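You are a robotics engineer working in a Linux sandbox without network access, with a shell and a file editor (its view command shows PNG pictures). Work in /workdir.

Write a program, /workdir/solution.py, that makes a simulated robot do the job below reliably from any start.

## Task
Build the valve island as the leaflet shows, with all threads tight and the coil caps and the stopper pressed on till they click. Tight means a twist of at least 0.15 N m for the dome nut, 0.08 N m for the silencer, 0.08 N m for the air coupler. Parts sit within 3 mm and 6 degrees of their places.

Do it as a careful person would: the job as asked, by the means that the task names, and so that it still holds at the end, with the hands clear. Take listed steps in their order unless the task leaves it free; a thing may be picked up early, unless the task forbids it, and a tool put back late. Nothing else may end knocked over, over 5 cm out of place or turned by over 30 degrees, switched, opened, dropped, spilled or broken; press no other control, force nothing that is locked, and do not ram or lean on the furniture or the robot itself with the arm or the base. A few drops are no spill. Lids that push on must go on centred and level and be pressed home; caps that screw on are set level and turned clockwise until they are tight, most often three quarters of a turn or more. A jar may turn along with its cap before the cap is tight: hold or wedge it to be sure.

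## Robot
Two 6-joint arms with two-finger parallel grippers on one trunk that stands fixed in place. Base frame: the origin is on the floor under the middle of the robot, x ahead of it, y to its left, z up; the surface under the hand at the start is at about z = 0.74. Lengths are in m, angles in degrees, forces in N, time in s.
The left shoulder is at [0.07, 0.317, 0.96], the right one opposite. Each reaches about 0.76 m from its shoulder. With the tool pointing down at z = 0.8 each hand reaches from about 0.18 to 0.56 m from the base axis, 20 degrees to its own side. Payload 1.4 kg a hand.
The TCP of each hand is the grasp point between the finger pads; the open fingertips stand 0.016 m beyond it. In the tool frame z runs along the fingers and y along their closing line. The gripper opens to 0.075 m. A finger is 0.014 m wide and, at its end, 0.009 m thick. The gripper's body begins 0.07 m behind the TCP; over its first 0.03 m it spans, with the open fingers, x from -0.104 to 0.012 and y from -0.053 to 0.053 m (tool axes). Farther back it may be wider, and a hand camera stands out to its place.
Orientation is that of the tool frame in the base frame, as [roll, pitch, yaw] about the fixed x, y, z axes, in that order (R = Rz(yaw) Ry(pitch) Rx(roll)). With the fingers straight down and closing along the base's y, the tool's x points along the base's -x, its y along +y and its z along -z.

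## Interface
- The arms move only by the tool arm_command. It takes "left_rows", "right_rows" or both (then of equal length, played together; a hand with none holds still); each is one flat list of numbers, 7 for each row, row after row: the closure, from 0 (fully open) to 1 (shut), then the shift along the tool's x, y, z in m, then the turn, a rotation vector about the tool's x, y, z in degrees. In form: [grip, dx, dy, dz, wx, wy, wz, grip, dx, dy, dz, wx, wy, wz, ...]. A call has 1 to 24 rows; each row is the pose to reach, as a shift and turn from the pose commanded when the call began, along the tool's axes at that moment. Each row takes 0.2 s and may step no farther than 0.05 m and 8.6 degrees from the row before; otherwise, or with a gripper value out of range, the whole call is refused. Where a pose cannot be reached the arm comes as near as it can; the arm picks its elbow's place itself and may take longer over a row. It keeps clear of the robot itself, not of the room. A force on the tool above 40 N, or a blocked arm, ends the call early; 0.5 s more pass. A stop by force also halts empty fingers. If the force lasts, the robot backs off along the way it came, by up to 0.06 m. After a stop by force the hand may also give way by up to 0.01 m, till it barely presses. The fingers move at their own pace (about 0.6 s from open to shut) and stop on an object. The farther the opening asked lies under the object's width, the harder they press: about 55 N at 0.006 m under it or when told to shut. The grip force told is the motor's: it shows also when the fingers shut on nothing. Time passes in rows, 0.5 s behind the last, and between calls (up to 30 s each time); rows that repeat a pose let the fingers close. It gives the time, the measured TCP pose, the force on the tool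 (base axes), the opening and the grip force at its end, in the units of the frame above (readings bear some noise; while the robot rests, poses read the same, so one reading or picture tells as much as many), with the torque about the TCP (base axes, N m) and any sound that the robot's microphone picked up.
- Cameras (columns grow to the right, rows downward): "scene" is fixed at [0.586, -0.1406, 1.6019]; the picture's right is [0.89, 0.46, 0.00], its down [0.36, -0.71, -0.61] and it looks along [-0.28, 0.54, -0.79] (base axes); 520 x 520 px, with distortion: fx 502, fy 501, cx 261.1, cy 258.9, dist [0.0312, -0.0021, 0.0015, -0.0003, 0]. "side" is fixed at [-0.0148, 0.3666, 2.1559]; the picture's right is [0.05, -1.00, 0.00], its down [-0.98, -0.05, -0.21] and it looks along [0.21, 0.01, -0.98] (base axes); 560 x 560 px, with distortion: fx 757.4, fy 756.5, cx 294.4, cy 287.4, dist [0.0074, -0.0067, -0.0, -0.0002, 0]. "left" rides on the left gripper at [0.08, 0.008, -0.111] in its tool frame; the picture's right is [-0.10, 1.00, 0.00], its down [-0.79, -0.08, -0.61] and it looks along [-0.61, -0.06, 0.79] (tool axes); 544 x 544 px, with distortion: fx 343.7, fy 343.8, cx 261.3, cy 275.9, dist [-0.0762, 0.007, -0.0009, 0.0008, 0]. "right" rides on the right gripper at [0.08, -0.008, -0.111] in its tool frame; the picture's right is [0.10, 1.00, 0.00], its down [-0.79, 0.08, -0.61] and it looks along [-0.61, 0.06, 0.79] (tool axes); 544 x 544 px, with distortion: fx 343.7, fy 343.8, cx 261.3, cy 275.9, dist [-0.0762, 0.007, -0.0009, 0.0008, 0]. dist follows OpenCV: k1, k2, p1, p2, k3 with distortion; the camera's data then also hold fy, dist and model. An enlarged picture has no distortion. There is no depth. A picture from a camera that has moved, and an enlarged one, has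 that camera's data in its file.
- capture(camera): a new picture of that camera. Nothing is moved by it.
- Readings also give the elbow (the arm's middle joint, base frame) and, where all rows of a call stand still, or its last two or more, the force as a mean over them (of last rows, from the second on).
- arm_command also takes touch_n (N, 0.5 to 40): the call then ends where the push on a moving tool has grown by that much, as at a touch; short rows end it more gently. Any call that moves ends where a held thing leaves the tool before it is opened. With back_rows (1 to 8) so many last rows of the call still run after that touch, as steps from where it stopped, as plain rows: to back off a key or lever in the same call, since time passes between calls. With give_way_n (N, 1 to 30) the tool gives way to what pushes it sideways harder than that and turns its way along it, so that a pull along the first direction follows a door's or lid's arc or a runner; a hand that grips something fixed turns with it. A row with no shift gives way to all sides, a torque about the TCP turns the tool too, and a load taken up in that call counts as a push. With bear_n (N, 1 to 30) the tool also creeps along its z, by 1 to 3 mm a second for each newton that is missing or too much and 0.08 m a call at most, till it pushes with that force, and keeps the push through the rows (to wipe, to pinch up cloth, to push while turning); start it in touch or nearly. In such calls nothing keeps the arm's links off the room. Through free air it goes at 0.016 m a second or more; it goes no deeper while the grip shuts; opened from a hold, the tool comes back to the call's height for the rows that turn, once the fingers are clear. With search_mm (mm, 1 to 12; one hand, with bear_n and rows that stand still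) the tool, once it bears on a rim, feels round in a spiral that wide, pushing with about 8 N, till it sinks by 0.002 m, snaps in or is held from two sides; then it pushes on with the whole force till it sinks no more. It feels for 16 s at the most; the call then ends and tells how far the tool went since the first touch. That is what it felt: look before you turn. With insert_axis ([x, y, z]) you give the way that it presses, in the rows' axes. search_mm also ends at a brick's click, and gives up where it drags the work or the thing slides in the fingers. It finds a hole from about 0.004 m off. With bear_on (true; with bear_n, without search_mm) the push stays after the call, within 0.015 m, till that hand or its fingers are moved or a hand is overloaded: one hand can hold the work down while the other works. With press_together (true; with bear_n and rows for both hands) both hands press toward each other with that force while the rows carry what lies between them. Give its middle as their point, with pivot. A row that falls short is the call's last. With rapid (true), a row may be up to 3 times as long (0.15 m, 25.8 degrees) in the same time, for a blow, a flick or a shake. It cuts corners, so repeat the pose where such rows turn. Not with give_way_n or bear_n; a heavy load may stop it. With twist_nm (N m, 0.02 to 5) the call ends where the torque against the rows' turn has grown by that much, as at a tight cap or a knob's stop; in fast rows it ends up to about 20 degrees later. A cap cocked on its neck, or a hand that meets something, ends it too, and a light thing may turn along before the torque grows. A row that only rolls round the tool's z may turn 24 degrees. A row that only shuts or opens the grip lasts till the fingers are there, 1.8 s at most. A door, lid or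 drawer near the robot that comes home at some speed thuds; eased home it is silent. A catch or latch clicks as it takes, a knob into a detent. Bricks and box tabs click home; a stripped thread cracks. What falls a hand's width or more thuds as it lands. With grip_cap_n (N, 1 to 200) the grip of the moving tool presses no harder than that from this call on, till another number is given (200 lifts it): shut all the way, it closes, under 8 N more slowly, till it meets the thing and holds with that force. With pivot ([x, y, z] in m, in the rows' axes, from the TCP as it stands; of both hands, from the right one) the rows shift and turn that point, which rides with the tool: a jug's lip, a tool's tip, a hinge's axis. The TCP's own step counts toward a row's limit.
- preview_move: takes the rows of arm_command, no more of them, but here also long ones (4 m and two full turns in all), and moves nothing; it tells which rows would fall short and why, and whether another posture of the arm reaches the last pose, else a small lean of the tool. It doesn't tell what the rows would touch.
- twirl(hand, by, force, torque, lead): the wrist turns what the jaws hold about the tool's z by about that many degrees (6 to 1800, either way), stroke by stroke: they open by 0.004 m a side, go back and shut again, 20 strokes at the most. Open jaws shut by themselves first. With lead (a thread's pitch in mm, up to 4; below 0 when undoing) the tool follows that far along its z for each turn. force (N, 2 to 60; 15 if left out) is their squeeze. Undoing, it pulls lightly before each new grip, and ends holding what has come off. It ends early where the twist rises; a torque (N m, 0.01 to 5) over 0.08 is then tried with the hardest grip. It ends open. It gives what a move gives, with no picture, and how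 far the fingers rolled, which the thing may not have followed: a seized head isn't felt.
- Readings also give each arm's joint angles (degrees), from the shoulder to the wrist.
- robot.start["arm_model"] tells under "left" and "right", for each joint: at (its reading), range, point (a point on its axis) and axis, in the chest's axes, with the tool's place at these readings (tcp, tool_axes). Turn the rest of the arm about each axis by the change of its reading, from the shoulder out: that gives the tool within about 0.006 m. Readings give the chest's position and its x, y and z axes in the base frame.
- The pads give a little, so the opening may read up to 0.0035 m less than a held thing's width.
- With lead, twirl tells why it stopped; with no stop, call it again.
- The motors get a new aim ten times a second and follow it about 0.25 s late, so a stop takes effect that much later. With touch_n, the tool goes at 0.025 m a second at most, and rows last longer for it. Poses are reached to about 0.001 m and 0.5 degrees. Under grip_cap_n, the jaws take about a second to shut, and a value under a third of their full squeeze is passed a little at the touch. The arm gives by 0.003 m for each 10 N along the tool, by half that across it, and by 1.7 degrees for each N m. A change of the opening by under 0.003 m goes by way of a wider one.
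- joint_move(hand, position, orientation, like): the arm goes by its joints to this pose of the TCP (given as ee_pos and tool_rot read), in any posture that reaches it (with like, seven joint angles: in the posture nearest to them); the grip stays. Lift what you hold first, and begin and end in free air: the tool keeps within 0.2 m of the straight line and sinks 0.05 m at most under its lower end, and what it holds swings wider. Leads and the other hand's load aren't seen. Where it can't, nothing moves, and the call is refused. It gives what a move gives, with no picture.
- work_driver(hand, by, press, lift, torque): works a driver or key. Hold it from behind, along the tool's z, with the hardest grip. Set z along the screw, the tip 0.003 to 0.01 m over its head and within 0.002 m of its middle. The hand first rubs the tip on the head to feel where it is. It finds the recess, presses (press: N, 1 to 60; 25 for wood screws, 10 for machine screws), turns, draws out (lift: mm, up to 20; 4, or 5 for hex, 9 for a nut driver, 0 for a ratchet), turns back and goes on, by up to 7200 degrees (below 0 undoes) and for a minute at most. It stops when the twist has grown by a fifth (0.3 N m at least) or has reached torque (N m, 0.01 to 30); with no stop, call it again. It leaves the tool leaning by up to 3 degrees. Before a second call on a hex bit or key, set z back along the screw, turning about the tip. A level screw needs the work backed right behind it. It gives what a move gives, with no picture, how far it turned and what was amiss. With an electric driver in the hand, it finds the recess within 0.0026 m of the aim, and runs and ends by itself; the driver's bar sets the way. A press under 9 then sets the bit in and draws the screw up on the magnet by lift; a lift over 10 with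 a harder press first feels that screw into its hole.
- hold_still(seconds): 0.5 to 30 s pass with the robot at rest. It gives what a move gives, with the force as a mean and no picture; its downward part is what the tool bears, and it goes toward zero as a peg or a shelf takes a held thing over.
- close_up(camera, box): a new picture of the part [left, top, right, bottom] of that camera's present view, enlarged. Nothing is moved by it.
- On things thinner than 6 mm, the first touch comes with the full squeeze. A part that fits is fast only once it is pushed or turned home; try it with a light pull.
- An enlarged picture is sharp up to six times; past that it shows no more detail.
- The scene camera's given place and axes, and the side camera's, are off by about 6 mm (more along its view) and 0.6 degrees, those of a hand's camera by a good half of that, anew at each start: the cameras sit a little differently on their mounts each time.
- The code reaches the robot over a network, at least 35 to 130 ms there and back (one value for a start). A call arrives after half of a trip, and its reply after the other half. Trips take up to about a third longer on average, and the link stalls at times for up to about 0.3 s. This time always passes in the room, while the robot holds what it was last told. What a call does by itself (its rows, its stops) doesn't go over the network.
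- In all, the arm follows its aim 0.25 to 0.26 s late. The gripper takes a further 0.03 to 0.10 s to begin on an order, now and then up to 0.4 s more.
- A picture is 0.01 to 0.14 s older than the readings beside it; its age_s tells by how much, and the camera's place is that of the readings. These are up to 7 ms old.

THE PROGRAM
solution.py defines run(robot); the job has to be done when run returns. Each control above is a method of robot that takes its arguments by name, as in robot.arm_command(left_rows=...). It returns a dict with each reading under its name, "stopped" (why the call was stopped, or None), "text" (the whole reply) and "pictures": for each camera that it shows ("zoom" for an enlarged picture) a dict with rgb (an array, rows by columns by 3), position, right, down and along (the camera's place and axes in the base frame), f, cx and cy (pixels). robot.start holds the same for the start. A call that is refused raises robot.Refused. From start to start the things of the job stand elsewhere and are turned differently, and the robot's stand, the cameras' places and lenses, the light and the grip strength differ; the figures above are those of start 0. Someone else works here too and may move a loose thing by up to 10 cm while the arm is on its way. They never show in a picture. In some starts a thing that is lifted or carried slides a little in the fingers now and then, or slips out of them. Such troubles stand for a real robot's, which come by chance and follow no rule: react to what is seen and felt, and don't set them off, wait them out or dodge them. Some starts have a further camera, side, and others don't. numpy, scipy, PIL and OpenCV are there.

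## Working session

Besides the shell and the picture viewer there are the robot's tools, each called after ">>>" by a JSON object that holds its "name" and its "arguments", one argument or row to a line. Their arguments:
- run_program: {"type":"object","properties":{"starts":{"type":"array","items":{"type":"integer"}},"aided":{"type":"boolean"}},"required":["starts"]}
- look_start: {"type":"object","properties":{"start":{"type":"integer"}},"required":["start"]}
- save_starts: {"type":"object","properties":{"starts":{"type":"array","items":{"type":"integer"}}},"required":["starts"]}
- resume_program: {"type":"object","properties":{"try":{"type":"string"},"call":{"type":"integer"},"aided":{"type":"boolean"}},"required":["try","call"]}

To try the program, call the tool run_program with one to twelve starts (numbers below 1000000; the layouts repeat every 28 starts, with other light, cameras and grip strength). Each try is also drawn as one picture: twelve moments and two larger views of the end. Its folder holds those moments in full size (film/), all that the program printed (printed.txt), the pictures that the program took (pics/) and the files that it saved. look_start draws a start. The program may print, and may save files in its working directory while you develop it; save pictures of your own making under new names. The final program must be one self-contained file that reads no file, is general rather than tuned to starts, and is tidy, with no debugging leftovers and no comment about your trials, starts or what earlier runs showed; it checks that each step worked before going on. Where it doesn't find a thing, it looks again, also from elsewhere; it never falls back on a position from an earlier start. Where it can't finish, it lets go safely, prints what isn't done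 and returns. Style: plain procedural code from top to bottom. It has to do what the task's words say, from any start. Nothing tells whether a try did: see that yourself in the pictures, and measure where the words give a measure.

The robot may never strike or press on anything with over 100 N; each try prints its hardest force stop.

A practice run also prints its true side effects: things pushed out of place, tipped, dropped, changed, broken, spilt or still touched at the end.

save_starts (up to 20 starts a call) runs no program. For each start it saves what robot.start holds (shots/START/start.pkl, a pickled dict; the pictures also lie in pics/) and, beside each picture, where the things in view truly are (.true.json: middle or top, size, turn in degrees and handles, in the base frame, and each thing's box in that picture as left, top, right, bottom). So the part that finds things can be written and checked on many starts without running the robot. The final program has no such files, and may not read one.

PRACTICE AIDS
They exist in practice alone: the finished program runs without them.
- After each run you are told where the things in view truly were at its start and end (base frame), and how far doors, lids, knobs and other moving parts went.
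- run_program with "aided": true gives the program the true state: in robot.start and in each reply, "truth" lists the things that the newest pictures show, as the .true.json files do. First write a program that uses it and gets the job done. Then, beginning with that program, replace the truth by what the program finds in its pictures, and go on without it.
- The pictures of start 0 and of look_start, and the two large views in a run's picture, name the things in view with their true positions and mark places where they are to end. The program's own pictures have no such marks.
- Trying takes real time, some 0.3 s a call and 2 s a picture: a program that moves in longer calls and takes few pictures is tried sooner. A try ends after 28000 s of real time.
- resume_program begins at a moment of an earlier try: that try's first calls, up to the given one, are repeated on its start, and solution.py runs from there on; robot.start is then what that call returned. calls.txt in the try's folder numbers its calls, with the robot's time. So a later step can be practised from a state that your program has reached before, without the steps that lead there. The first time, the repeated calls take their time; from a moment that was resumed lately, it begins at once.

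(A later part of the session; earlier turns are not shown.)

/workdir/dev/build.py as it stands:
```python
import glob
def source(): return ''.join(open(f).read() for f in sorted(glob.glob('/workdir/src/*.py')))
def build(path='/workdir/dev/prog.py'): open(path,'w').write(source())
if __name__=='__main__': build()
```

```bash
cd /workdir; cat dev/rig.py dev/top.py dev/cl.py; python dev/cl.py 035_140 100 140
```

```text
# development wrapper: logs calls, keeps pictures with their cameras, saves checkpoints
import os;os.environ['OMP_NUM_THREADS']=os.environ['OPENBLAS_NUM_THREADS']='1'
import sys,time,pickle,json,traceback,copy
sys.path.insert(0,'/workdir/dev')
import numpy as np,cv2,types
cv2.setNumThreads(1)
import build
prog=types.ModuleType('prog');sys.modules['prog']=prog;SRC=build.source();open('prog_used.py','w').write(SRC);exec(compile(SRC,os.path.abspath('prog_used.py'),'exec'),prog.__dict__)
from prog import *
np.set_printoptions(precision=2,suppress=True,linewidth=200)
LOG=open('log.txt','w');T0=time.time()
G=types.SimpleNamespace(calls=0,clock=0,truth=None,n=0,last=None)
def log(*a):
    print('[%d %.0f/%.0f/%.0f]'%(G.calls,G.clock,time.time()-T0,time.process_time()),*a,file=LOG);LOG.flush()
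class Proxy:
    def __init__(s,r):s.r=r;s.start=r.start;s.Refused=r.Refused;G.truth=r.start.get('truth');s.f=open('texts.txt','w')
    def __getattr__(s,n):
        f=getattr(s.r,n)
        def call(**k):
            try:r=f(**k)
            finally:G.calls+=1
            G.clock=r.get('clock',G.clock);G.truth=r.get('truth') or G.truth;G.last=r
            print(G.calls,n,{a:(len(b)//7 if 'rows' in a and isinstance(b,list) else b) for a,b in k.items()},'\n',r['text'] if n not in('capture','close_up') else '',file=s.f);s.f.flush()
            if r.get('stopped'):log('  STOP',n,r['stopped'])
            if 'heard:' in r['text']:log('  HEARD',r['text'].partition('heard:')[2].partition('\n')[0])
            return r
        return call
def keep(name,obj):pickle.dump(obj,open(name+'.pkl','wb'))
def snap(cell):
    c=copy.copy(cell);c.robot=None;return c
def pack(v):
    u=copy.copy(v);u.rgb=cv2.imencode('.jpg',v.rgb,[1,97,cv2.IMWRITE_JPEG_SAMPLING_FACTOR,cv2.IMWRITE_JPEG_SAMPLING_FACTOR_444])[1];u.hidden=cv2.imencode('.png',v.hidden)[1];return u
def light(cell):
    c=snap(cell);c.work=None;c.lenses={k:Record(**{**vars(l),'rgb':np.zeros((len(l.rgb),1,3),np.uint8),'hidden':np.zeros((len(l.rgb),1),np.uint8)}) for k,l in c.lenses.items()};return c
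def hook(name):
    def deco(w):
        f=getattr(prog,name);g=lambda *a,**k:w(f,*a,**k);setattr(prog,name,g);globals()[name]=g;return g
    return deco
DRIVES=open('drives.pkl','wb');os.makedirs('m',exist_ok=True)
NAME={id(m):k for k,m in MODELS.items()}
@hook('fit_edges')
def _(f,*a,**k):
    r=f(*a,**k)
    if r is not None and (getattr(G,'fit',None) is None or r.quality>G.fit.quality):G.fit=r
    return r
@hook('learn_fit')
def _(f,*a,**k):
    G.strain=f(*a,**k);return G.strain
@hook('measure')
def _(f,cell,view,shape,place,*a,**k):
    G.n+=1;G.fit=None;G.strain=-1;name='work' if shape is cell.work else NAME.get(id(shape),'fingers');before=inverse(camera_pose(cell,view.hand))@place(cell.x)
    keep('m/%03d'%G.n,dict(cell=light(cell),view=pack(view),name=name,others=a[0] if a else k.get('others',()),call=G.calls))
    r=f(cell,view,shape,place,*a,**k);after=inverse(camera_pose(cell,view.hand))@place(cell.x);d=unshift(inverse(before)@after)
    im=view.rgb[:,:,::-1].copy();im[view.hidden>0]=im[view.hidden>0]*.8+[40,0,0]
    if G.fit is not None:
        for p in project(view,apply(G.fit.pose,G.fit.edges.points)):cv2.circle(im,tuple(int(round(x*16)) for x in p),12,(0,0,255) if r is None else (255,0,255),-1,cv2.LINE_AA,4)
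    cv2.imwrite('m/%03d_%s.jpg'%(G.n,name),im)
    log('  measure',G.n,name,'OK' if r else 'FAIL','q %.2f sup %d strain %.1f'%((G.fit.quality,G.fit.support,G.strain) if G.fit else (0,0,0)),'moved',d[:3]/MM,d[3:]/DEG)
    return r
@hook('drive')
def _(f,cell,hand,rows,*a,**k):
    arm=cell.arms[hand];b=dict(hand=hand,q0=arm.q,aim0=arm.aim,lag0=arm.lag.copy(),lean0=arm.lean,t0=cell.clock,rows=[(r.q,r.push) for r in rows],opt=k,load=len(arm.load))
    r=f(cell,hand,rows,*a,**k);pickle.dump(dict(b,q1=arm.q,aim1=arm.aim,lag1=arm.lag.copy(),t1=cell.clock,extra=cell.extra,F=arm.force),DRIVES);DRIVES.flush();e=(forward(hand,arm.q)-forward(hand,rows[-1].q))[:3,3]
    log('  drive',hand,len(rows),k or '','err',e/MM,'dq',(arm.q-rows[-1].q)/DEG,'F',arm.force,'Mz %.2f'%arm.moment[2],'w %.1f'%(arm.width/MM),'z %.1f'%((tool_pose(cell,hand)[2,3]-TABLE)/MM),'T' if cell.extra>SETTLING_TIME else '');return r
def guarded(f):
    def run(robot):
        try:f(Proxy(robot))
        except Exception:log(traceback.format_exc());print(traceback.format_exc()[-600:])
        import resource;log('end rss',resource.getrusage(0).ru_maxrss//1024)
    return run
def checkpoint(name,cell,**k):
    keep('ck_'+name,dict(cell=snap(cell),calls=G.calls,**k));log('CHECKPOINT',name,G.calls)
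def restore(robot,path):
    d=pickle.load(open('/workdir/runs/'+path+'.pkl','rb'));d['cell'].robot=robot;d['cell'].clock=robot.start['clock']-time.process_time();G.calls=d['calls'];return Record(**d)
def brief(cell,plan):
    e=seat_error(cell,plan.seat);arm=cell.arms[plan.hand]
    return 'off %s %s F %s M %s w %.1f'%(e[:3]/MM,e[3:]/DEG,arm.force,arm.moment,arm.width/MM)
def pl(p):return 'plan %s %s cost %.1f w %.0f tilt %.0f %s'%(p.thing.kind,p.hand,p.cost,p.grasp.site.width/MM,np.arccos(-(p.start@p.grasp.tool)[2,2])/DEG,'relay askew %.0f'%(norm(unshift(inverse(p.grasp.tool)@p.grasp.squared)[3:])/DEG) if p.seat is None else '') if p else 'no plan'

START=int(os.getcwd().split('start')[-1]) if 'start' in os.getcwd() else 0
def where(t):return '%s %s up %s'%(t.kind,np.round(t.pose[:3,3]/MM-[0,0,740]),t.pose[2,:3])
@hook('plan_move')
def _(f,cell,*a,**k):
    p=f(cell,*a,**k);log(pl(p),where(p.thing) if p else '');return p
@hook('work_on')
def _(f,cell,seat):
    log('WORK',seat.kind,seat.pose[:2,3]/MM);G.seat=seat
    try:return f(cell,seat)
    except Exception as e:
        log('MISHAP',repr(e),'in',[x.name for x in traceback.extract_tb(e.__traceback__) if x.name not in('_','<lambda>')][1:]);keep('mishap%d'%G.calls,light(cell));raise
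@hook('enter')
def _(f,cell,plan,*a):
    G.plan=plan;G.looks=0;r=f(cell,plan,*a);log('ENTERED',plan.thing.kind,'tries',G.looks//2,brief(cell,plan));return r
@hook('look_at_seat')
def _(f,cell,*a,**k):
    r=f(cell,*a,**k);G.looks+=1;log('  seat',brief(cell,G.plan));return r
@hook('check_seat')
def _(f,cell,hand,thing,*a):
    seat=pose(thing.seat[:3,:3],a[0].pose[:3,3])
    try:return f(cell,hand,thing,*a)
    finally:e=seat_error(cell,seat);log('CHECK',thing.kind,e[:3]/MM,e[3:]/DEG,'manifold',cell.x[MANIFOLD]/[MM,MM,DEG])
@hook('shut_on')
def _(f,cell,hand,thing,place,*a):
    o=cell.arms[hand].width;d=(inverse(tool_pose(cell,hand))@thing.pose)
    try:return f(cell,hand,thing,place,*a)
    finally:log('  shut',thing.kind,'from %.1f to %.1f (%.1f)'%(o/MM,cell.arms[hand].width/MM,place.width/MM),'site in tool',apply(d,place.point)/MM)
@hook('take_stock')
def _(f,cell,view,*a):
    old=list(cell.things);G.stock=getattr(G,'stock',0)+1;keep('stock%02d'%G.stock,dict(cell=light(cell),view=pack(view)));r=f(cell,view,*a)
    gone=[t for t in old if all(t is not u for u in cell.things)];new=[t for t in cell.things if all(t is not u for u in old)]
    log('STOCK',G.stock,view.hand,'gone',[where(t) for t in gone],'new',[where(t) for t in new] if len(new)<9 else len(new),'missing',{k:n-sum(t.kind==k for t in cell.things) for k,n in WANTED.items() if n!=sum(t.kind==k for t in cell.things)});return r
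@hook('plan_stroke')
def _(f,cell,*a):
    r=f(cell,*a);log(' stroke',r.hand,'angle %.0f tilt %.0f w %.0f'%(r.angle/DEG,np.arccos(-r.grip[2,2])/DEG,r.site.width/MM),'manifold',cell.x[MANIFOLD]/[MM,MM,DEG]);return r
@hook('turn_held')
def _(f,cell,hand,thing,*a,**k):
    T=tool_pose(cell,hand);r=f(cell,hand,thing,*a,**k);d=unshift(tool_pose(cell,hand)@inverse(T))[5];d=d if d<.5 else d-2*np.pi;thing.total=getattr(thing,'total',0)-d
    e=seat_error(cell,thing.seat);log(' turned %.0f total %.0f'%(-d/DEG,thing.total/DEG),'twist %.2f'%a[2],r,'off',e[:3]/MM,e[3:5]/DEG,'F',cell.arms[hand].force,'M',cell.arms[hand].moment,'w %.1f'%(cell.arms[hand].width/MM));return r
@hook('start_thread')
def _(f,cell,hand,thing):
    G.pull=tool_pose(cell,hand)[2,3];return f(cell,hand,thing)
@hook('let_go')
def _(f,cell,hand,thing):
    if getattr(G,'pull',None):log(' PULL rose %.1f'%((tool_pose(cell,hand)[2,3]-G.pull)/MM),'F',cell.arms[hand].force);G.pull=None
    return f(cell,hand,thing)
@hook('plan_release')
def _(f,cell,hand,*a):
    r=f(cell,hand,*a)
    if cell.holder:log('release cost %.1f'%r.cost,*(() if r.cost==np.inf else (np.round(r.pose[:2,3]/MM),'lean %.0f up %.1f'%(np.arccos(min(r.pose[2,2],1))/DEG,r.rest[2,2]))))
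    return r
@hook('recover')
def _(f,cell):
    log('RECOVER')
    try:return f(cell)
    except Exception as e:log('MISHAP',repr(e),'in',[x.name for x in traceback.extract_tb(e.__traceback__) if x.name not in('_','<lambda>')][1:]);raise
@hook('finish_seat')
def _(f,cell,seat):
    keep('ck%02d'%[s is seat for s in itertools.chain(*STEPS)].index(True),dict(cell=light(cell),calls=G.calls));r=f(cell,seat);log('DONE',seat.kind);return r
@hook('take_inventory')
def _(f,cell):
    f(cell);log('OPENED')
def resume(robot,run,n):
    d=pickle.load(open('/workdir/runs/%s/ck%02d.pkl'%(run,n),'rb'));cell=d['cell'];cell.robot=robot;cell.clock=robot.start['clock']-time.process_time();G.calls=d['calls'];remodel(cell);return cell
@hook('push_part')
def _(f,cell,thing,*a):
    log('WORK push',where(thing));keep('push%d'%G.calls,light(cell))
    try:r=f(cell,thing,*a);log('PUSHED',r,[where(t) for t in loose_parts(cell,thing.kind)]);return r
    except Exception as e:
        log('MISHAP',repr(e),'in',[x.name for x in traceback.extract_tb(e.__traceback__) if x.name not in('_','<lambda>')][1:]);keep('mishap%d'%G.calls,light(cell));raise
@hook('plan_push')
def _(f,cell,*a):
    P=f(cell,*a)
    if P.cost==np.inf:log('no push');return P
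    log('plan push',P.hand,'cost %.1f'%P.cost,np.round(P.way/MM),'fingers' if P.pick is None else 'bar x%.0f pick %.1f'%(P.pick.grasp.site.point[0]/MM,P.pick.cost));return P
@hook('sweep')
def _(f,cell,P,held):
    log('SWEEP cost %.1f'%P.cost,np.round(P.way/MM),'tilt %.0f'%(np.arccos(-P.path[2][2,2])/DEG),'slope %.0f'%(-np.arcsin((P.path[2]@held_pose(cell))[2,0])/DEG));return f(cell,P,held)
@hook('bring_nearer')
def _(f,cell,thing):
    log('WORK near',where(thing));keep('near%d'%G.calls,light(cell))
    try:return f(cell,thing)
    except Exception as e:
        log('MISHAP',repr(e),'in',[x.name for x in traceback.extract_tb(e.__traceback__) if x.name not in('_','<lambda>')][1:]);raise
@hook('take')
def _(f,cell,p):
    if time.process_time()>LIMIT:raise KeyError('CPU limit')
    log(' take',p.thing.kind,p.hand,'gcost %.1f'%p.grasp.cost);return f(cell,p)
@hook('survey')
def _(f,cell):
    if time.process_time()>LIMIT:raise KeyError('CPU limit')
    return f(cell)
LIMIT=900
from plan2 import *
COL=dict(manifold=(170,170,170),gasket=(0,160,0),valve=(255,120,0),bar=(0,0,0),nut=(0,160,200),coil=(90,0,90),cap=(0,120,255),silencer=(60,90,160),coupler=(120,120,0),stopper=(0,0,255),driver=(80,200,120),holder=(130,110,100),leaflet=(235,235,235))
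S=430
def px(p):p=np.atleast_2d(p);return np.c_[(0.7-p[:,1])*S,(0.86-p[:,0])*S]
def outline(im,pts,col,th=-1):
    h=cv2.convexHull((px(pts)*16).astype(np.int32))
    cv2.fillConvexPoly(im,h,col,cv2.LINE_AA,4) if th<0 else cv2.polylines(im,[h],True,col,th,cv2.LINE_AA,4)
def top(cell,title=''):
    im=np.full((int(.8*S),int(1.3*S),3),255,np.uint8)
    outline(im,np.array([[x,y] for x in(0,.168) for y in(-.434,.434)]),(225,225,255))
    for h in SIDE:
        for r in(.55,.68):cv2.circle(im,tuple(px(shoulder(h))[0].astype(int)),int(r*S),(210,230,210),1,cv2.LINE_AA)
    for t in sorted(cell.things,key=lambda t:t.kind in WANTED):
        for s in MODELS[t.kind].solids:outline(im,apply(t.pose,s.corners),COL.get(t.kind,(150,200,230)))
    cv2.putText(im,title,(4,18),0,.6,(0,0,0),2);return im
def tile(ims,n,name):
    ims=ims+[ims[0]*0]*(-len(ims)%n);cv2.imwrite(name,np.vstack([np.hstack([np.pad(i,((1,1),(1,1),(0,0))) for i in ims[k:k+n]]) for k in range(0,len(ims),n)]))
if __name__=='__main__':tile([top(load(int(k)),k) for k in sys.argv[1:]],3,'/workdir/dev/top.png')
# cl.py RUN FROM TO [exclude regex]: log lines between two calls
import sys,re,glob
d=glob.glob('/workdir/runs/%s'%sys.argv[1].replace('_','_start'))[0];a,b=int(sys.argv[2]),int(sys.argv[3]);ex=sys.argv[4] if len(sys.argv)>4 else 'zzzz'
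for l in open(d+'/log.txt'):
    m=re.match(r'\[(\d+) [^\]]*\] (.*)',l)
    if m and a<=int(m[1])<=b and not re.search(ex,m[2]):
        x=re.sub(r'(\.\d)\d(?=[ \]])',r'\1',m[2]);print(m[1],re.sub(r'\s+',' ',x).replace('[ ','[').replace(' ]',']').replace("{'free': False}",'').strip()[:150])
100 drive left 19 err [0.9 -2.5 8.2] dq [-1.0 -0.0 -1.8 2.1 0.8 0.9] F [0.4 0.6 -3.2] Mz -0.0 w 15.4 z 184.9 T
101 measure 21 work OK q 0.7 sup 404 strain 2.1 moved [0.7 -0.3 -0.8] [-0.1 -0.1 -0.2]
102 drive left 8 err [0.7 -0.1 6.8] dq [-0.0 -1.0 -0.8 1.3 0. -0.0] F [0.7 -0.2 -0.9] Mz 0.0 w 15.4 z 140.6
104 drive left 38 err [0.6 1.2 -1.7] dq [0.0 0.5 -0.2 -0.1 0.2 -0.] F [-1.9 -0.5 -2.3] Mz -0.0 w 15.4 z 175.0
104 release cost 2.8 [293. 210.] lean 2 up 1.0
105 drive left 20 err [1.0 -1.9 -6.9] dq [-0.1 0.0 0.9 -2.1 -0.1 0.3] F [-0.1 -1.5 -0.8] Mz -0.0 w 15.4 z 39.9
106 measure 22 bar OK q 0.7 sup 88 strain 0.3 moved [-0.1 -0.1 -0.2] [0. 0.4 -0.0]
107 drive left 5 err [-2.4 2.0 3.0] dq [-0.0 -0.0 -0.1 1.1 0.2 -0.2] F [-2.2 0.6 0.7] Mz 0.0 w 15.4 z 28.1
109 drive left 4 err [-5.9 2.9 3.4] dq [0.0 0.5 -0.4 2.2 0.0 -0.0] F [1.1 -0.4 -0.7] Mz 0.0 w 32.2 z 57.1
110 drive left 10 err [1.7 -0.1 3.1] dq [-0.2 0.1 -0.9 0.7 0.1 0.] F [2.1 -0.4 1.2] Mz -0.0 w 74.8 z 182.5
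111 measure 23 work OK q 0.8 sup 498 strain 0.9 moved [0.0 0.1 -0.6] [-0.0 -0.0 0.]
112 drive left 15 err [1.1 0.7 -4.1] dq [0.3 0.6 0.4 -0.4 -1. -0.5] F [-0.4 1.6 1.1] Mz -0.0 w 74.8 z 260.8
121 STOCK 11 None gone [] new ['nut [160. 415. 7.] up [-0. 0.9 0.2]'] missing {}
121 PUSHED True ['nut [387. 210. -0.] up [0. -0. 1.]', 'nut [160. 415. 7.] up [-0. 0.9 0.2]']
121 WORK near nut [160. 415. 7.] up [-0. 0.9 0.2]
121 take nut left gcost 14.1
122 drive left 11 err [0.6 0.9 -6.4] dq [0.1 0.4 1.0 -1.7 -0.0 -0.0] F [-0.2 0.6 1.4] Mz -0.0 w 74.8 z 168.3 T
124 measure 24 nut FAIL q 0.5 sup 43 strain -1.0 moved [0. 0. 0.] [0. 0. 0.]
124 STOCK 12 left gone [] new [] missing {}
125 drive left 18 err [0.2 4.8 -5.0] dq [-0.0 0.2 0.2 -2.0 0.2 0.0] F [0.6 1.7 0.] Mz -0.0 w 28.4 z 48.3
126 measure 25 nut FAIL q 0.0 sup 0 strain 0.0 moved [0. 0. 0.] [0. 0. 0.]
127 drive left 6 err [2.0 -4.2 2.0] dq [-0.4 0.0 0.1 0.7 -0.4 0.1] F [0. -1.2 -0.1] Mz -0.0 w 28.4 z 33.9 T
128 measure 26 nut FAIL q 0.0 sup 0 strain 0.0 moved [0. 0. 0.] [0. 0. 0.]
129 drive left 6 err [1.7 -5.3 8.4] dq [-0.6 -1.2 0.0 2.4 -0.0 0.5] F [-1.5 -0.9 4.1] Mz -0.0 w 28.4 z 26.1
130 shut nut from 28.4 to 0.0 (10.0) site in tool [-9.4 3.3 15.7]
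130 MISHAP RuntimeError('the fingers missed the nut') in ['take', 'shut_on']
130 RECOVER
132 MISHAP RuntimeError('a pose was out of reach') in ['free_hands', 'glide', 'drive']
132 RECOVER
133 MISHAP RuntimeError('a pose was out of reach') in ['free_hands', 'glide', 'drive']
133 RECOVER
134 MISHAP RuntimeError('a pose was out of reach') in ['free_hands', 'glide', 'drive']
134 RECOVER
135 MISHAP RuntimeError('a pose was out of reach') in ['free_hands', 'glide', 'drive']
135 RECOVER
136 MISHAP RuntimeError('a pose was out of reach') in ['free_hands', 'glide', 'drive']
136 RECOVER
137 MISHAP RuntimeError('a pose was out of reach') in ['free_hands', 'glide', 'drive']
137 RECOVER
138 MISHAP RuntimeError('a pose was out of reach') in ['free_hands', 'glide', 'drive']
```

```bash
cd /workdir; awk '/^12[7-9] |^13[0-4] /{p=1} /^135 /{p=0} p' runs/035_start140/texts.txt | grep -v -e '^right_' -e chest | cut -c1-330 | head -120
```

```text
127 arm_command {'left_rows': 6} 
 clock: 330.4
left_ee_pos: [0.1457, 0.4437, 0.7719]
left_tool_rot: [-160.3, -23.8, -91.1]
left_ft_force: [0.0, -1.2, -0.1]
left_moment: [0.01, 0.03, -0.01]
left_gripper_width: 0.0284
left_gripper_force: 0.3
left_joint angles: [-82.8, 30.5, 0.0, 134.1, 36.9, 68.0, 6.0]
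left_elbow: [0.0767, 0.4506, 1.1869]
left joints allow a turn about the tool's z of: [20.0, -10.0]
128 close_up {'camera': 'left', 'box': [217.25682474623065, 207.25750190243556, 307.9234914128973, 297.9241685691022]} 
 
129 arm_command {'left_rows': 6} 
 clock: 332.5
left_ee_pos: [0.149, 0.4442, 0.7631]
left_tool_rot: [-158.6, -24.9, -91.0]
left_ft_force: [-1.5, -0.9, 4.1]
left_moment: [0.1, 0.11, -0.01]
left_gripper_width: 0.0284
left_gripper_force: 0.2
left_joint angles: [-83.0, 33.5, 0.0, 133.4, 35.7, 66.3, 5.9]
left_elbow: [0.0803, 0.4602, 1.1816]
left joints allow a turn about the tool's z of: [20.0, -30.0]
130 arm_command {'left_rows': 1, 'grip_cap_n': 50.0} 
 clock: 334.2
left_ee_pos: [0.1503, 0.4439, 0.7613]
left_tool_rot: [-158.4, -24.8, -91.0]
left_ft_force: [0.4, -0.6, 0.9]
left_mean force: [-0.27, -0.88, 1.33]
left_moment: [0.01, 0.0, 0.03]
left_gripper_width: 0.0
left_gripper_force: 38.5
left_joint angles: [-82.9, 34.4, 0.0, 133.2, 34.9, 66.0, 6.0]
left_elbow: [0.0819, 0.4717, 1.1812]
left joints allow a turn about the tool's z of: [20.0, -60.0]
131 arm_command {'left_rows': 1} 
 clock: 335.2
left_ee_pos: [0.153, 0.4458, 0.7632]
left_tool_rot: [-157.3, -25.0, -90.9]
left_ft_force: [0.3, -1.1, 1.7]
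left_mean force: [0.21, -1.34, 1.34]
left_moment: [0.0, -0.04, -0.03]
left_gripper_width: 0.0098
left_gripper_force: 0.0
left_joint angles: [-83.0, 34.5, 0.0, 132.9, 35.0, 64.9, 6.0]
left_elbow: [0.0817, 0.4664, 1.1788]
left joints allow a turn about the tool's z of: [20.0, -60.0]
132 arm_command {'left_rows': 4} 
 clock: 336.1
left_ee_pos: [0.1503, 0.4469, 0.7779]
left_tool_rot: [-157.4, -24.6, -91.0]
left_ft_force: [1.1, 1.3, -1.6]
left_moment: [0.05, 0.01, -0.04]
left_gripper_width: 0.0098
left_gripper_force: 0.0
left_joint angles: [-83.4, 31.0, 0.0, 132.8, 38.6, 65.2, 5.5]
left_elbow: [0.077, 0.4548, 1.1879]
left hand out of reach, approached as far as the arm can: row 2 (row 2: the arm would meet the robot's body; short by 0.006 m and 0.0 degrees)
left joints allow a turn about the tool's z of: [0.0, 0.0]
133 arm_command {'left_rows': 4} 
 clock: 336.9
left_ee_pos: [0.1503, 0.4468, 0.778]
left_tool_rot: [-157.4, -24.6, -91.1]
left_ft_force: [1.0, 1.4, -1.9]
left_moment: [0.01, -0.02, 0.05]
left_gripper_width: 0.0098
left_gripper_force: 0.0
left_joint angles: [-83.4, 31.0, 0.0, 132.8, 38.6, 65.2, 5.5]
left_elbow: [0.077, 0.4548, 1.1879]
left hand out of reach, approached as far as the arm can: row 1 (row 1: the arm would meet the robot's body; short by 0.012 m and 1.0 degrees)
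left joints allow a turn about the tool's z of: [0.0, 0.0]
134 arm_command {'left_rows': 4} 
 clock: 337.6
left_ee_pos: [0.1502, 0.4468, 0.778]
left_tool_rot: [-157.4, -24.6, -91.1]
left_ft_force: [1.9, 1.1, -2.1]
left_moment: [-0.02, -0.02, 0.01]
left_gripper_width: 0.0098
left_gripper_force: 0.1
left_joint angles: [-83.4, 31.0, 0.0, 132.8, 38.6, 65.2, 5.5]
left_elbow: [0.077, 0.4548, 1.1879]
left hand out of reach, approached as far as the arm can: row 1 (row 1: the arm would meet the robot's body; short by 0.012 m and 1.0 degrees)
left joints allow a turn about the tool's z of: [0.0, 0.0]
```

```bash
cd /workdir; grep -h "out of reach" runs/03[2-5]_*/texts.txt | cut -c1-300 | sed 's/[0-9.]\+/N/g' | sort | uniq -c | sort -rn | head -20; cat src/a_geometry.py
```

```text
     16 left hand out of reach, approached as far as the arm can: row N (row N: the arm would meet the robot's body; short by N m and N degrees)
      7 right hand out of reach, approached as far as the arm can: row N (row N: the arm can't take that pose from this posture; short by N m and N degrees)
      2 left hand out of reach, approached as far as the arm can: row N (row N: the arm can't take that pose from this posture; short by N m and N degrees)
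"""Builds the valve island with two soft arms, guided by the cameras on the hands.

The program calibrates each arm against the manifold, finds the parts by matching
solid models to its pictures, plans grasps that suit both the pick and the fit,
and checks each part on the manifold before it goes on to the next.
"""
import functools
import itertools
import math
import time
from types import SimpleNamespace as Record

import cv2
import numpy as np
from scipy.spatial import ConvexHull
from scipy.spatial.transform import Rotation

MM = 1e-3
DEG = np.pi / 180
TABLE = 0.74
UP = np.array([0.0, 0.0, 1.0])


# ---------------------------------------------------------------- poses

def turn(axis, angle):
    """Rotation about the x (0), y (1) or z (2) axis, by one angle or by many."""
    R, i, j = np.zeros((*np.shape(angle), 3, 3)), (axis + 1) % 3, (axis + 2) % 3
    c, s = np.cos(angle), np.sin(angle)
    R[..., axis, axis], R[..., i, i], R[..., j, j], R[..., j, i], R[..., i, j] = 1, c, c, s, -s
    return R


def pose(R=np.eye(3), p=(0, 0, 0)):
    T = np.zeros((*R.shape[:-2], 4, 4))
    T[..., :3, :3], T[..., :3, 3], T[..., 3, 3] = R, p, 1
    return T


def inverse(T):
    return pose(T[:3, :3].T, -T[:3, :3].T @ T[:3, 3])


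def apply(T, points):
    return points @ T[:3, :3].T + T[:3, 3]


def apply_all(poses, points):
    """The points as placed by each of many poses."""
    return points @ poses[:, :3, :3].transpose(0, 2, 1) + poses[:, None, :3, 3]


def shift(x):
    """The pose for a shift and a rotation vector."""
    return pose(cv2.Rodrigues(np.array(x[3:6], float))[0], x[:3])


def unshift(T):
    sine = np.array([T[2, 1] - T[1, 2], T[0, 2] - T[2, 0], T[1, 0] - T[0, 1]]) / 2
    angle = np.arctan2(norm(sine), (T[0, 0] + T[1, 1] + T[2, 2] - 1) / 2)
    turning = sine * (angle / max(norm(sine), 1e-15)) if angle < 3 else Rotation.from_matrix(T[:3, :3]).as_rotvec()
    return np.concatenate([T[:3, 3], turning])


def moved(T, step):
    return pose(T[..., :3, :3], T[..., :3, 3] + step)


def spun(T, angle, centre=None):
    """T turned about the vertical through centre."""
    centre = T[:3, 3] if centre is None else centre
    R = turn(2, angle)
    return pose(R @ T[:3, :3], centre + R @ (T[:3, 3] - centre))


def norm(v):
    return np.sqrt(np.einsum("...i,...i", v, v))


def slope(function, x, columns=None):
    """Jacobian of a function by finite differences."""
    base = function(x)
    J = np.zeros((len(base), len(x)))
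    for k in range(len(x)) if columns is None else columns:
        step = x.copy()
        step[k] += 1e-5
        J[:, k] = (function(step) - base) / 1e-5
    return J


def spread_about(T, centre, doubt):
    """The covariance, in a pose's own frame, of shifts along the base axes and turns about them through centre."""
    own = inverse(T) @ pose(p=centre)
    A = slope(lambda x: unshift(own @ shift(x) @ inverse(own)), np.zeros(6)) * doubt
    return A @ A.T


# ---------------------------------------------------------------- the arms

SIDE = {"left": 1, "right": -1}
LOWEST = np.array([-125, -80, 21, -84, -84, -118]) * DEG
HIGHEST = np.array([125, 115, 170, 84, 84, 118]) * DEG
STIFFNESS = np.array([80.0, 80, 80, 10, 10, 10])
FINGERS_DOWN = np.diag([-1.0, 1, -1])
UPPER_ARM = 0.264
FOREARM = np.array([0.245, 0, 0.06])
WRIST = 0.0741
WRIST_TO_TCP = np.array([-0.044, 0, -0.1662])
FULL_OPENING = 0.075
STRETCHED = 45 * DEG


def shoulder(hand):
    return np.array([0.06, 0.3 * SIDE[hand], 0.96])


def linkage(hand, q):
    """The TCP's pose, and each joint's axis and a point on it, for one posture or for many."""
    heading = turn(2, q[..., 0])
    upper = heading @ turn(1, q[..., 1])
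    fore = upper @ turn(1, q[..., 2] - np.pi / 2)
    pitch = fore @ turn(1, q[..., 3] - np.pi / 2)
    roll = pitch @ turn(0, q[..., 4]) @ turn(2, q[..., 5])
    p0 = shoulder(hand) + np.zeros_like(q[..., :3])
    p1 = p0 + heading[..., 0] * 0.02
    p2 = p1 + upper[..., 2] * UPPER_ARM
    p3 = p2 + fore @ FOREARM
    p4 = p3 - pitch[..., 2] * WRIST
    axes = np.array([heading[..., 2], heading[..., 1], heading[..., 1], heading[..., 1], pitch[..., 0], roll[..., 2]])
    return pose(roll @ FINGERS_DOWN, p4 + roll @ WRIST_TO_TCP), axes, np.array([p0, p1, p2, p3, p4, p4])


def forward(hand, q):
    return linkage(hand, q)[0]


def jacobian(hand, q):
    T, axes, points = linkage(hand, q)
    return np.vstack([np.cross(axes, T[:3, 3] - points).T, axes.T])


def backward(hand, T):
    """Joint angles for one TCP pose or for many; the elbow is straight where it is out of reach."""
    R = T[..., :3, :3] @ FINGERS_DOWN
    wrist = T[..., :3, 3] - R @ WRIST_TO_TCP - shoulder(hand)
    heading = np.arctan2(wrist[..., 1], wrist[..., 0])
    c, s = np.cos(heading)[..., None], np.sin(heading)[..., None]
    ahead, across = c * R[..., 0, :] + s * R[..., 1, :], c * R[..., 1, :] - s * R[..., 0, :]
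    pitch = np.arctan2(ahead[..., 2], R[..., 2, 2])
    out = np.hypot(wrist[..., 0], wrist[..., 1]) - 0.02 + WRIST * np.sin(pitch)
    up = wrist[..., 2] + WRIST * np.cos(pitch)
    fore = norm(FOREARM)
    bend = np.arccos(np.clip((out ** 2 + up ** 2 - UPPER_ARM ** 2 - fore ** 2) / (2 * UPPER_ARM * fore), -1, 1))
    lift = np.arctan2(out, up) - np.arctan2(fore * np.sin(bend), UPPER_ARM + fore * np.cos(bend))
    elbow = bend + np.arctan2(FOREARM[2], FOREARM[0])
    return np.stack([heading, lift, elbow, pitch + np.pi - lift - elbow,
                     -np.arcsin(np.clip(across[..., 2], -1, 1)), np.arctan2(across[..., 0], across[..., 1])], -1)


def bent(q, elbow):
    """Postures with the elbow at another angle, and the hand drawn in or out accordingly."""
    return q + (elbow - q[..., 2:3]) * np.array([0, -0.49, 1, -0.51, 0, 0])


def weight_torque(q):
    """Torque of the arm's own weight on each joint, for one posture or for many."""
    lift, fore, pitch = q[..., 1], q[..., 1] + q[..., 2] - np.pi / 2, q[..., 1] + q[..., 2] + q[..., 3] - np.pi
    wrist = 0.147 * np.cos(pitch) - np.sin(pitch) * (1.02 + 0.55 * np.cos(q[..., 4]))
    elbow = wrist + 20.6 * (FOREARM[0] * np.cos(fore) + FOREARM[2] * np.sin(fore))
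    return np.stack([0 * lift, elbow + 8.16 * np.sin(lift), elbow, wrist,
                     -0.55 * np.sin(q[..., 4]) * np.cos(pitch), 0 * lift], -1)


def joints_read(reply, hand):
    q, side = np.array(reply[hand + "_joint angles"]) * DEG, SIDE[hand]
    return np.array([-side * q[0], q[1], q[3], q[4], side * (q[5] - np.pi / 2), side * q[6]])
```

```bash
cd /workdir; cat dev/plan2.py | head -60; cd dev; OMP_NUM_THREADS=1 python top.py 0 2 6 13 27 3
```

```text
from util import *
def load(k):
    cell=pickle.load(open(f'/workdir/dev/inv/{k}.pkl','rb'))
    for a in cell.arms.values():a.easy_elbow=40*DEG
    fix=truth(k)[0].pose@inverse(cell.things[0].pose)
    for t in cell.things:t.pose=fix@t.pose
    set_manifold(cell,cell.things[0].pose,MM);cell.bench=fix@cell.bench
    for t in truth(k)[1:]:
        if shortfall(cell,t.kind)>0 and all(norm((middle_of(t)-middle_of(u))[:2])>.025 for u in cell.things if u.kind==t.kind):cell.things.append(t)
    cell.ground=ConvexHull(np.vstack([apply(t.pose,MODELS[t.kind].corners)[:,:2] for t in cell.things if t.kind!='leaflet'])).equations
    return cell
def desc(p):
    g=p.grasp;T=p.start@g.tool;return '%s%s%s%.0f'%(p.thing.kind,'' if p.seat is not None else '>',p.hand[0].upper(),p.cost)+('' if p.seat is not None else '(t%.0f a%.0f)'%(np.arccos(-T[2,2])/DEG,norm(unshift(inverse(g.tool)@g.squared)[3:])/DEG))
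def one(k):
    cell=load(k);s='';t0=time.time();M=cell.things[0].pose;n=0
    for st in STEPS:
        for seat in st:
            c=loose_parts(cell,seat.kind)
            if not c:
                cell.things.append(Record(kind=seat.kind,pose=M@seat.pose,seat=seat.pose));s+=' ?'+seat.kind;continue
            for i in range(4):
                p=plan_move(cell,c,seat)
                if p is None:t=c[0];s+=' %s--(%.2f,%.2f)'%(seat.kind,*t.pose[:2,3]);break
                t=p.thing
                if p.cost>(9 if p.seat is not None else 17):s+=' '+desc(p)
                if p.seat is not None:break
                cols=obstacles(cell,[t]);spots=free_spots(cell,t.kind,cols);r=plan_release(cell,p.hand,t,p.grasp.squared,p.grasp.site.width,spots,onward_costs(cell,seat,spots,cols),cols)
                t.pose=r.rest;n+=1;s+='L' if r.rest[2,2]<.9 else ''
            t.seat=seat.pose;t.pose=M@seat.pose
    return '%d %d relays %.0fs'%(k,n,time.time()-t0)+s
if __name__=='__main__':
    from multiprocessing import Pool
    for r in Pool(2).imap(one,[int(a) for a in sys.argv[1:]] or range(28)):print(r,flush=True)
```

View /workdir/dev/top.png

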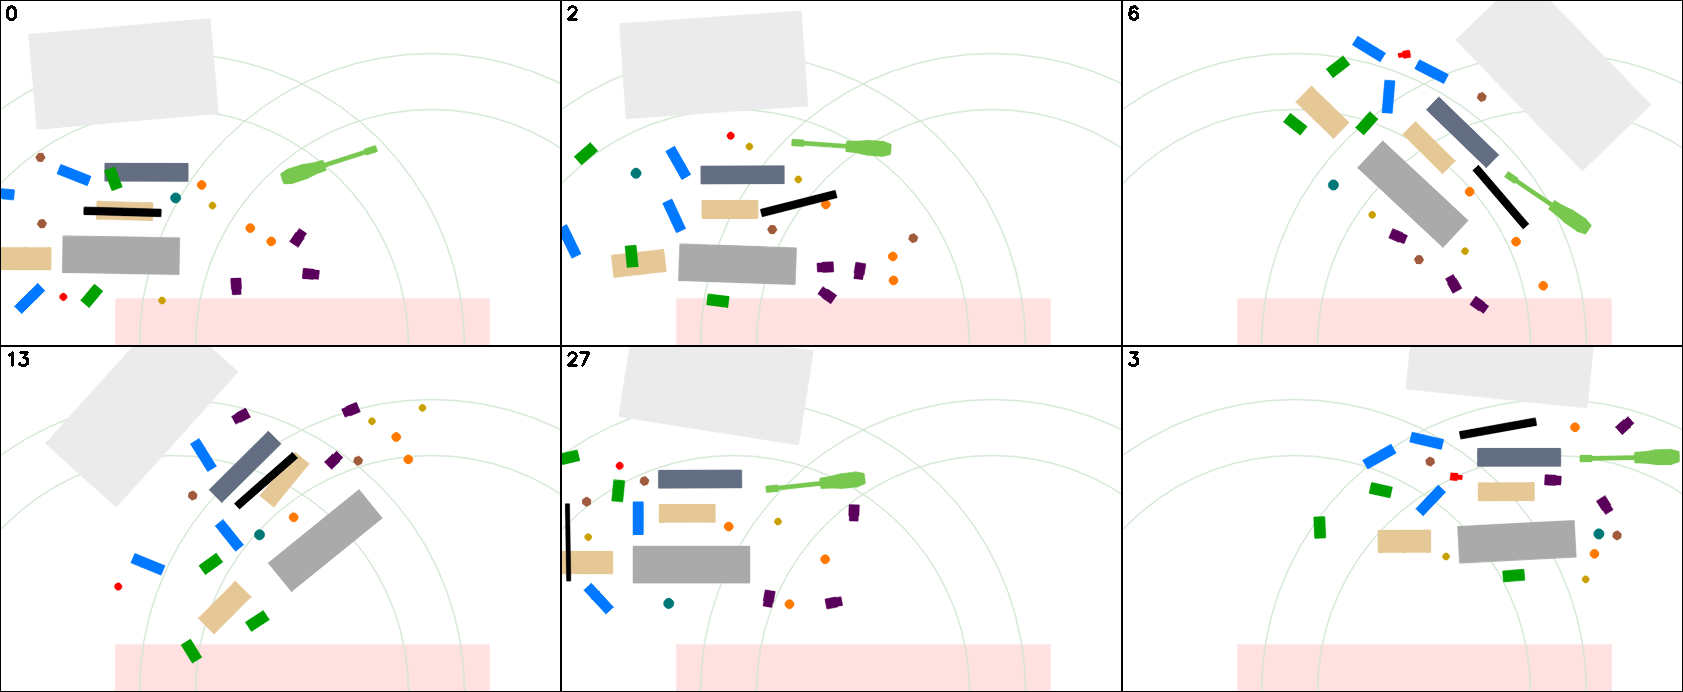

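```bash
cd /workdir; python dev/cl.py 035_153 0 131 'measure [0-9]+ (work|fingers)|drive' | cut -c1-170; echo; python dev/cl.py 035_153 108 131 | grep -E "drive|measure" | head -30
```

```text
62 STOCK 1 None gone [] new 23 missing {}
62 OPENED
62 WORK gasket [-46. -12.]
62 plan gasket left cost 4.5 w 48 tilt 0 gasket [360. 212. -0.] up [-0. -0. 1.]
62 take gasket left gcost 0.0
64 measure 22 gasket OK q 0.8 sup 157 strain 2.6 moved [-0.3 1.9 -1.3] [0.1 -0.0 -0.1]
66 measure 23 gasket OK q 0.8 sup 395 strain 4.3 moved [-0.5 0.9 -1.1] [0.1 0.0 -0.0]
68 shut gasket from 71.9 to 47.7 (48.0) site in tool [0.6 0.6 14.5]
70 measure 24 gasket OK q 0.8 sup 198 strain 1.7 moved [0.6 0.1 -0.5] [-0.0 -0.2 -0.1]
73 measure 27 gasket OK q 0.8 sup 277 strain 0.8 moved [0.1 -0.0 -0.3] [-0.0 0.0 -0.0]
73 seat off [-1. 3.5 31.3] [3.6 0.5 0.1] F [0.7 -1. 1.] M [-0.0 0.0 0.] w 47.7
75 measure 29 gasket OK q 0.7 sup 275 strain 0.2 moved [0.0 -0.0 -0.1] [-0.0 0.0 -0.0]
75 seat off [0.8 -0.1 22.5] [1.4 0.0 -0.1] F [0.3 -0.9 0.3] M [0.0 0. 0.0] w 47.7
77 measure 31 gasket OK q 0.8 sup 249 strain 0.1 moved [0.0 -0.0 -0.0] [0. -0.0 -0.0]
77 seat off [-0.9 0.2 5.8] [-0.2 0.1 0.1] F [-0.5 0.1 0.1] M [0.0 0.0 0.0] w 47.7
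77 ENTERED gasket tries 1 off [-0.5 0.1 5.3] [-0.2 0.0 0.1] F [-0.5 0.1 0.1] M [0.0 0.0 0.0] w 47.7
83 measure 33 gasket OK q 0.8 sup 159 strain 0.4 moved [-0.0 0.5 -0.1] [0.0 0.1 0.2]
83 CHECK gasket [0. 0.5 -0.1] [-0.0 0.1 0.2] manifold [1.4 0.3 0.1]
83 DONE gasket
83 WORK gasket [0. -12.]
83 plan gasket left cost 7.3 w 24 tilt 12 gasket [227. 106. -0.] up [-0. -0. 1.]
83 take gasket left gcost 1.8
85 measure 34 gasket OK q 0.8 sup 126 strain 4.2 moved [-3.0 0.9 1.0] [0.1 0.0 -0.1]
87 measure 35 gasket OK q 0.8 sup 369 strain 3.5 moved [0.0 -0.5 0.8] [-0.0 0.1 0.0]
89 shut gasket from 48.4 to 23.3 (24.0) site in tool [-1.9 -0.6 17.0]
91 measure 36 gasket OK q 0.7 sup 185 strain 0.4 moved [0.0 0.1 0.2] [-0.1 0.1 -0.0]
94 measure 39 gasket OK q 0.7 sup 203 strain 0.2 moved [-0.0 -0. -0.0] [-0.3 0.0 -0.]
94 seat off [-2.8 0.9 33.3] [3.5 0.1 0.2] F [0.2 -0.7 0.] M [0.0 0. -0.0] w 23.2
96 measure 41 gasket OK q 0.7 sup 216 strain 0.0 moved [-0. -0.0 -0.0] [-0.0 0.0 -0.]
96 seat off [0.0 0.5 20.0] [1.5 -0.0 -0.1] F [0.4 -0.1 1.1] M [-0.0 0.0 0.0] w 23.2
98 measure 43 gasket OK q 0.7 sup 230 strain 0.0 moved [0.0 0.0 0.0] [0.1 0.0 0.]
98 seat off [0.4 -0.0 9.5] [0.0 0.1 0.0] F [-0.7 -0.8 4.1] M [0.0 0.0 -0.0] w 23.2
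101 measure 45 gasket OK q 0.7 sup 217 strain 0.0 moved [-0. -0.0 -0.0] [-0.0 -0.0 0.]
101 seat off [-0.7 1.0 19.4] [1.2 0.3 -0.1] F [-0.5 0.9 0.4] M [0. -0.0 -0.0] w 23.2
103 measure 47 gasket OK q 0.7 sup 224 strain 0.1 moved [0.0 0.0 0.0] [0.1 -0.0 0.0]
103 seat off [0.1 0.6 7.3] [-0.3 -0.3 0.2] F [-1.1 -0.6 1.8] M [0.0 -0.0 0.0] w 23.2
103 ENTERED gasket tries 2 off [0.1 0.4 7.0] [-0.3 -0.3 0.1] F [-1.1 -0.6 1.8] M [0.0 -0.0 0.0] w 23.2
109 measure 49 gasket OK q 0.8 sup 152 strain 0.3 moved [0.0 0.2 -0.5] [-0.5 0.0 -0.0]
109 CHECK gasket [0.0 0.1 -0.6] [-0.6 0.0 -0.0] manifold [2.0 -0.7 0.1]
109 DONE gasket
109 WORK gasket [46. -12.]
109 plan gasket left cost 15.7 w 24 tilt 31 relay askew 1 gasket [158. 260. -0.] up [-0. -0. 1.]
109 take gasket left gcost 5.7
112 measure 50 gasket FAIL q 0.0 sup 0 strain -1.0 moved [0. 0. 0.] [0. 0. 0.]
113 STOCK 2 left gone [] new [] missing {'gasket': 1}
113 WORK gasket [46. -12.]
123 STOCK 3 None gone [] new ['gasket [136. 347. -0.] up [-0. 0. 1.]'] missing {}
123 plan gasket left cost 27.4 w 24 tilt 32 relay askew 33 gasket [136. 347. -0.] up [-0. 0. 1.]
123 WORK push gasket [136. 347. -0.] up [-0. 0. 1.]
123 no push
123 PUSHED False ['gasket [136. 347. -0.] up [-0. 0. 1.]']
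123 take gasket left gcost 17.5
126 measure 51 gasket FAIL q 0.0 sup 0 strain 0.0 moved [0. 0. 0.] [0. 0. 0.]
128 measure 52 gasket FAIL q 0.0 sup 0 strain 0.0 moved [0. 0. 0.] [0. 0. 0.]
130 shut gasket from 50.8 to 0.1 (24.0) site in tool [-2.6 0.0 22.5]
130 MISHAP RuntimeError('the fingers missed the gasket') in ['fetch', 'take', 'shut_on']
130 RECOVER

108 measure 48 work OK q 0.7 sup 654 strain 2.2 moved [-0.9 -0.5 -0.8] [-0.1 0.1 0.0]
109 measure 49 gasket OK q 0.8 sup 152 strain 0.3 moved [0.0 0.2 -0.5] [-0.5 0.0 -0.0]
111 drive left 33 err [-1.7 -1.9 0.6] dq [-0.1 -0.2 0.4 -0.1 -0.5 -0.0] F [0.5 -0.7 1.2] Mz 0.0 w 48.3 z 46.4
112 measure 50 gasket FAIL q 0.0 sup 0 strain -1.0 moved [0. 0. 0.] [0. 0. 0.]
114 drive left 12 err [1.4 -2.7 10.8] dq [-0.1 -0.2 -2.3 2.6 -0.1 0.6] F [0.2 0.3 -0.2] Mz 0.0 w 48.3 z 276.5 T
125 drive left 24 err [-3.7 -1.1 -7.7] dq [-0.0 1.2 0.9 -2.2 -0.1 -0.1] F [-0.2 -0.8 1.3] Mz 0.0 w 51.2 z 38.7 T
126 measure 51 gasket FAIL q 0.0 sup 0 strain 0.0 moved [0. 0. 0.] [0. 0. 0.]
127 drive left 5 err [2.6 0.7 0.6] dq [-0.1 -0.1 -0.4 0.3 0.0 -0.2] F [0.6 -1.7 0.] Mz 0.0 w 51.2 z 27.4 T
128 measure 52 gasket FAIL q 0.0 sup 0 strain 0.0 moved [0. 0. 0.] [0. 0. 0.]
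129 drive left 6 err [4.0 0.3 9.] dq [-0.4 -1.6 -0.8 2.6 0.1 0.3] F [5.1 -3.1 10.9] Mz -0.2 w 50.8 z 23.0
```

```bash
cd /workdir; grep -n "WORK bar" runs/035_start167/log.txt | head -2; python dev/cl.py 035_167 200 330 'measure [0-9]+ (work|fingers)|drive' | cut -c1-170 | head -70
```

```text
283:[212 360/744/89] WORK bar [  0. -12.]
299:[225 393/796/99] WORK bar [  0. -12.]
201 measure 99 valve OK q 0.8 sup 226 strain 0.1 moved [-0.0 0.0 -0.0] [0.1 0.0 0.0]
201 seat off [0.2 2. 6.6] [0.0 0.1 0.1] F [-0.6 -0.3 1.2] M [0.0 0.0 0.0] w 21.3
204 measure 101 valve OK q 0.7 sup 221 strain 0.0 moved [0. 0.0 -0.0] [-0.0 -0. -0.]
204 seat off [-0.8 0.8 17.3] [-0.1 0.7 0.1] F [-0.2 -0.8 -0.6] M [0. 0.0 0.0] w 21.3
206 measure 103 valve OK q 0.7 sup 224 strain 0.0 moved [0.0 -0.0 -0.0] [-0.0 -0.0 -0.]
206 seat off [0.0 0.5 2.4] [0.4 0.0 0.0] F [0.7 0.2 0.3] M [0.0 0. 0.0] w 21.3
206 ENTERED valve tries 2 off [0.0 0.3 2.6] [0.3 0.0 -0.0] F [0.7 0.2 0.3] M [0.0 0. 0.0] w 21.3
212 measure 105 valve OK q 0.8 sup 206 strain 0.8 moved [-0.3 0.7 -0.1] [0.1 -0.0 0.0]
212 CHECK valve [-0.2 0.5 0.0] [0.0 -0.0 0.0] manifold [1.6 -4.2 -1.5]
212 DONE valve
212 WORK bar [0. -12.]
212 plan bar left cost 33.6 w 8 tilt 28 relay askew 0 bar [413. 693. 8.] up [-0. 1. 0.]
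212 take bar left gcost 1.4
214 measure 106 bar OK q 0.7 sup 86 strain 4.0 moved [-1.3 0.0 -5.7] [0.0 -2.6 -0.0]
216 measure 107 bar FAIL q 0.3 sup 90 strain -1.0 moved [0. 0. 0.] [0. 0. 0.]
218 shut bar from 32.2 to 7.6 (8.0) site in tool [3.3 -1.7 8.0]
220 measure 108 bar OK q 0.6 sup 107 strain 27.2 moved [-2.3 4.2 0.3] [0.0 -0.1 -3.8]
220 release cost inf
222 measure 109 bar OK q 0.6 sup 101 strain 0.6 moved [-0.0 0.4 -0.] [0.0 -0.0 -0.4]
225 WORK bar [0. -12.]
225 plan bar left cost 35.3 w 8 tilt 27 relay askew 0 bar [407. 697. 20.] up [-0.0 1. 0.0]
225 take bar left gcost 3.1
227 measure 110 bar OK q 0.7 sup 137 strain 12.0 moved [3.9 -9.5 -0.5] [4.4 0.5 4.0]
229 measure 111 bar OK q 0.7 sup 143 strain 0.6 moved [4.5 -2.1 0.1] [-0.0 -0.2 0.1]
231 measure 112 bar OK q 0.7 sup 168 strain 2.6 moved [3.6 -0.7 0.7] [-2.5 0.1 -1.5]
233 shut bar from 32.4 to 7.3 (8.0) site in tool [2.4 0.6 11.9]
235 measure 113 bar OK q 0.8 sup 121 strain 2.1 moved [0.3 0.8 0.1] [0.2 0.0 -1.2]
235 release cost 29.5 [327. 791.] lean 90 up 0.0
237 measure 114 bar OK q 0.8 sup 121 strain 0.2 moved [-0.1 0.0 0.0] [0.0 -0.0 -0.0]
240 WORK bar [0. -12.]
240 plan bar left cost 36.1 w 8 tilt 34 relay askew 0 bar [330. 795. 8.] up [0. 1. 0.]
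240 take bar left gcost 3.6
242 measure 115 bar OK q 0.7 sup 183 strain 2.1 moved [0.3 -1.9 0.4] [-0.1 0.2 0.1]
244 measure 116 bar OK q 0.7 sup 198 strain 1.5 moved [0.8 -1.0 0.5] [0.0 0.0 -0.1]
246 shut bar from 32.1 to 7.2 (8.0) site in tool [1.4 -2.4 16.4]
248 measure 117 bar OK q 0.7 sup 111 strain 0.7 moved [0.0 -0.0 0.2] [0.2 -0.2 -0.6]
248 release cost 30.1 [327. 791.] lean 90 up 0.0
250 measure 118 bar OK q 0.7 sup 105 strain 0.1 moved [-0. -0.2 -0.0] [0.0 0.0 -0.1]
253 WORK bar [0. -12.]
253 plan bar left cost 36.6 w 8 tilt 26 relay askew 0 bar [326. 793. 8.] up [0. 1. 0.]
253 take bar left gcost 3.6
256 measure 119 bar OK q 0.7 sup 156 strain 2.4 moved [-3.1 1.4 0.3] [0.1 0.2 -0.0]
258 measure 120 bar OK q 0.5 sup 113 strain 0.4 moved [0.0 -0.7 0.3] [-0.0 -0.0 -0.1]
260 shut bar from 32.1 to 7.2 (8.0) site in tool [1.4 1.0 14.5]
262 measure 121 bar OK q 0.8 sup 117 strain 0.3 moved [0.4 -0.7 -0.0] [-0.0 0.1 -0.5]
262 release cost 30.5 [327. 791.] lean 90 up 0.0
264 measure 122 bar OK q 0.8 sup 117 strain 0.1 moved [0.3 -0.5 0.0] [-0.0 -0.0 -0.1]
267 WORK bar [0. -12.]
267 plan bar left cost 37.6 w 8 tilt 21 relay askew 0 bar [329. 794. 8.] up [0. 1. 0.]
267 take bar left gcost 4.7
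269 measure 123 bar OK q 0.6 sup 89 strain 0.4 moved [-2.6 -0.2 -0.0] [-0.0 0.0 -0.0]
271 measure 124 bar OK q 0.5 sup 69 strain 0.1 moved [-0.3 -0.2 -0.1] [-0.0 -0.0 -0.0]
273 shut bar from 32.3 to 6.9 (8.0) site in tool [-0.6 0.8 16.3]
275 measure 125 bar OK q 0.8 sup 84 strain 0.4 moved [-0.4 -1.5 0.1] [-0.0 -0.2 -0.8]
275 release cost 30.5 [499. 174.] lean 90 up 0.0
278 measure 126 bar OK q 0.6 sup 64 strain 0.9 moved [-0.1 -0.2 -0.2] [-0.0 0.1 -0.0]
281 WORK bar [0. -12.]
281 plan bar left cost 32.6 w 8 tilt 5 relay askew 0 bar [499. 175. 8.] up [0. 1. 0.]
281 take bar left gcost 1.6
284 measure 127 bar OK q 0.6 sup 143 strain 0.2 moved [1.4 0.1 0.4] [0.0 0.2 0.1]
286 measure 128 bar OK q 0.6 sup 143 strain 0.3 moved [0.3 0.2 -0.2] [0.0 -0.0 0.0]
288 shut bar from 23.4 to 7.2 (8.0) site in tool [-1.8 -1.1 9.9]
290 measure 129 bar OK q 0.8 sup 122 strain 1.7 moved [-0.0 -1.5 0.0] [0.0 -0.0 0.9]
290 release cost 28.5 [453. 115.] lean 90 up 0.0
292 measure 130 bar OK q 0.8 sup 129 strain 0.4 moved [-0. -0.7 0.0] [0.0 -0.0 0.3]
295 WORK bar [0. -12.]
295 plan bar left cost 32.6 w 8 tilt 6 relay askew 0 bar [453. 115. 8.] up [0. 1. 0.]
295 take bar left gcost 1.7
298 measure 131 bar OK q 0.5 sup 117 strain 0.2 moved [1.6 -0.1 -1.1] [-0.0 -0.1 -0.0]
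300 measure 132 bar OK q 0.5 sup 125 strain 1.2 moved [0.0 -0.8 0.6] [-0.1 0.0 0.0]
```

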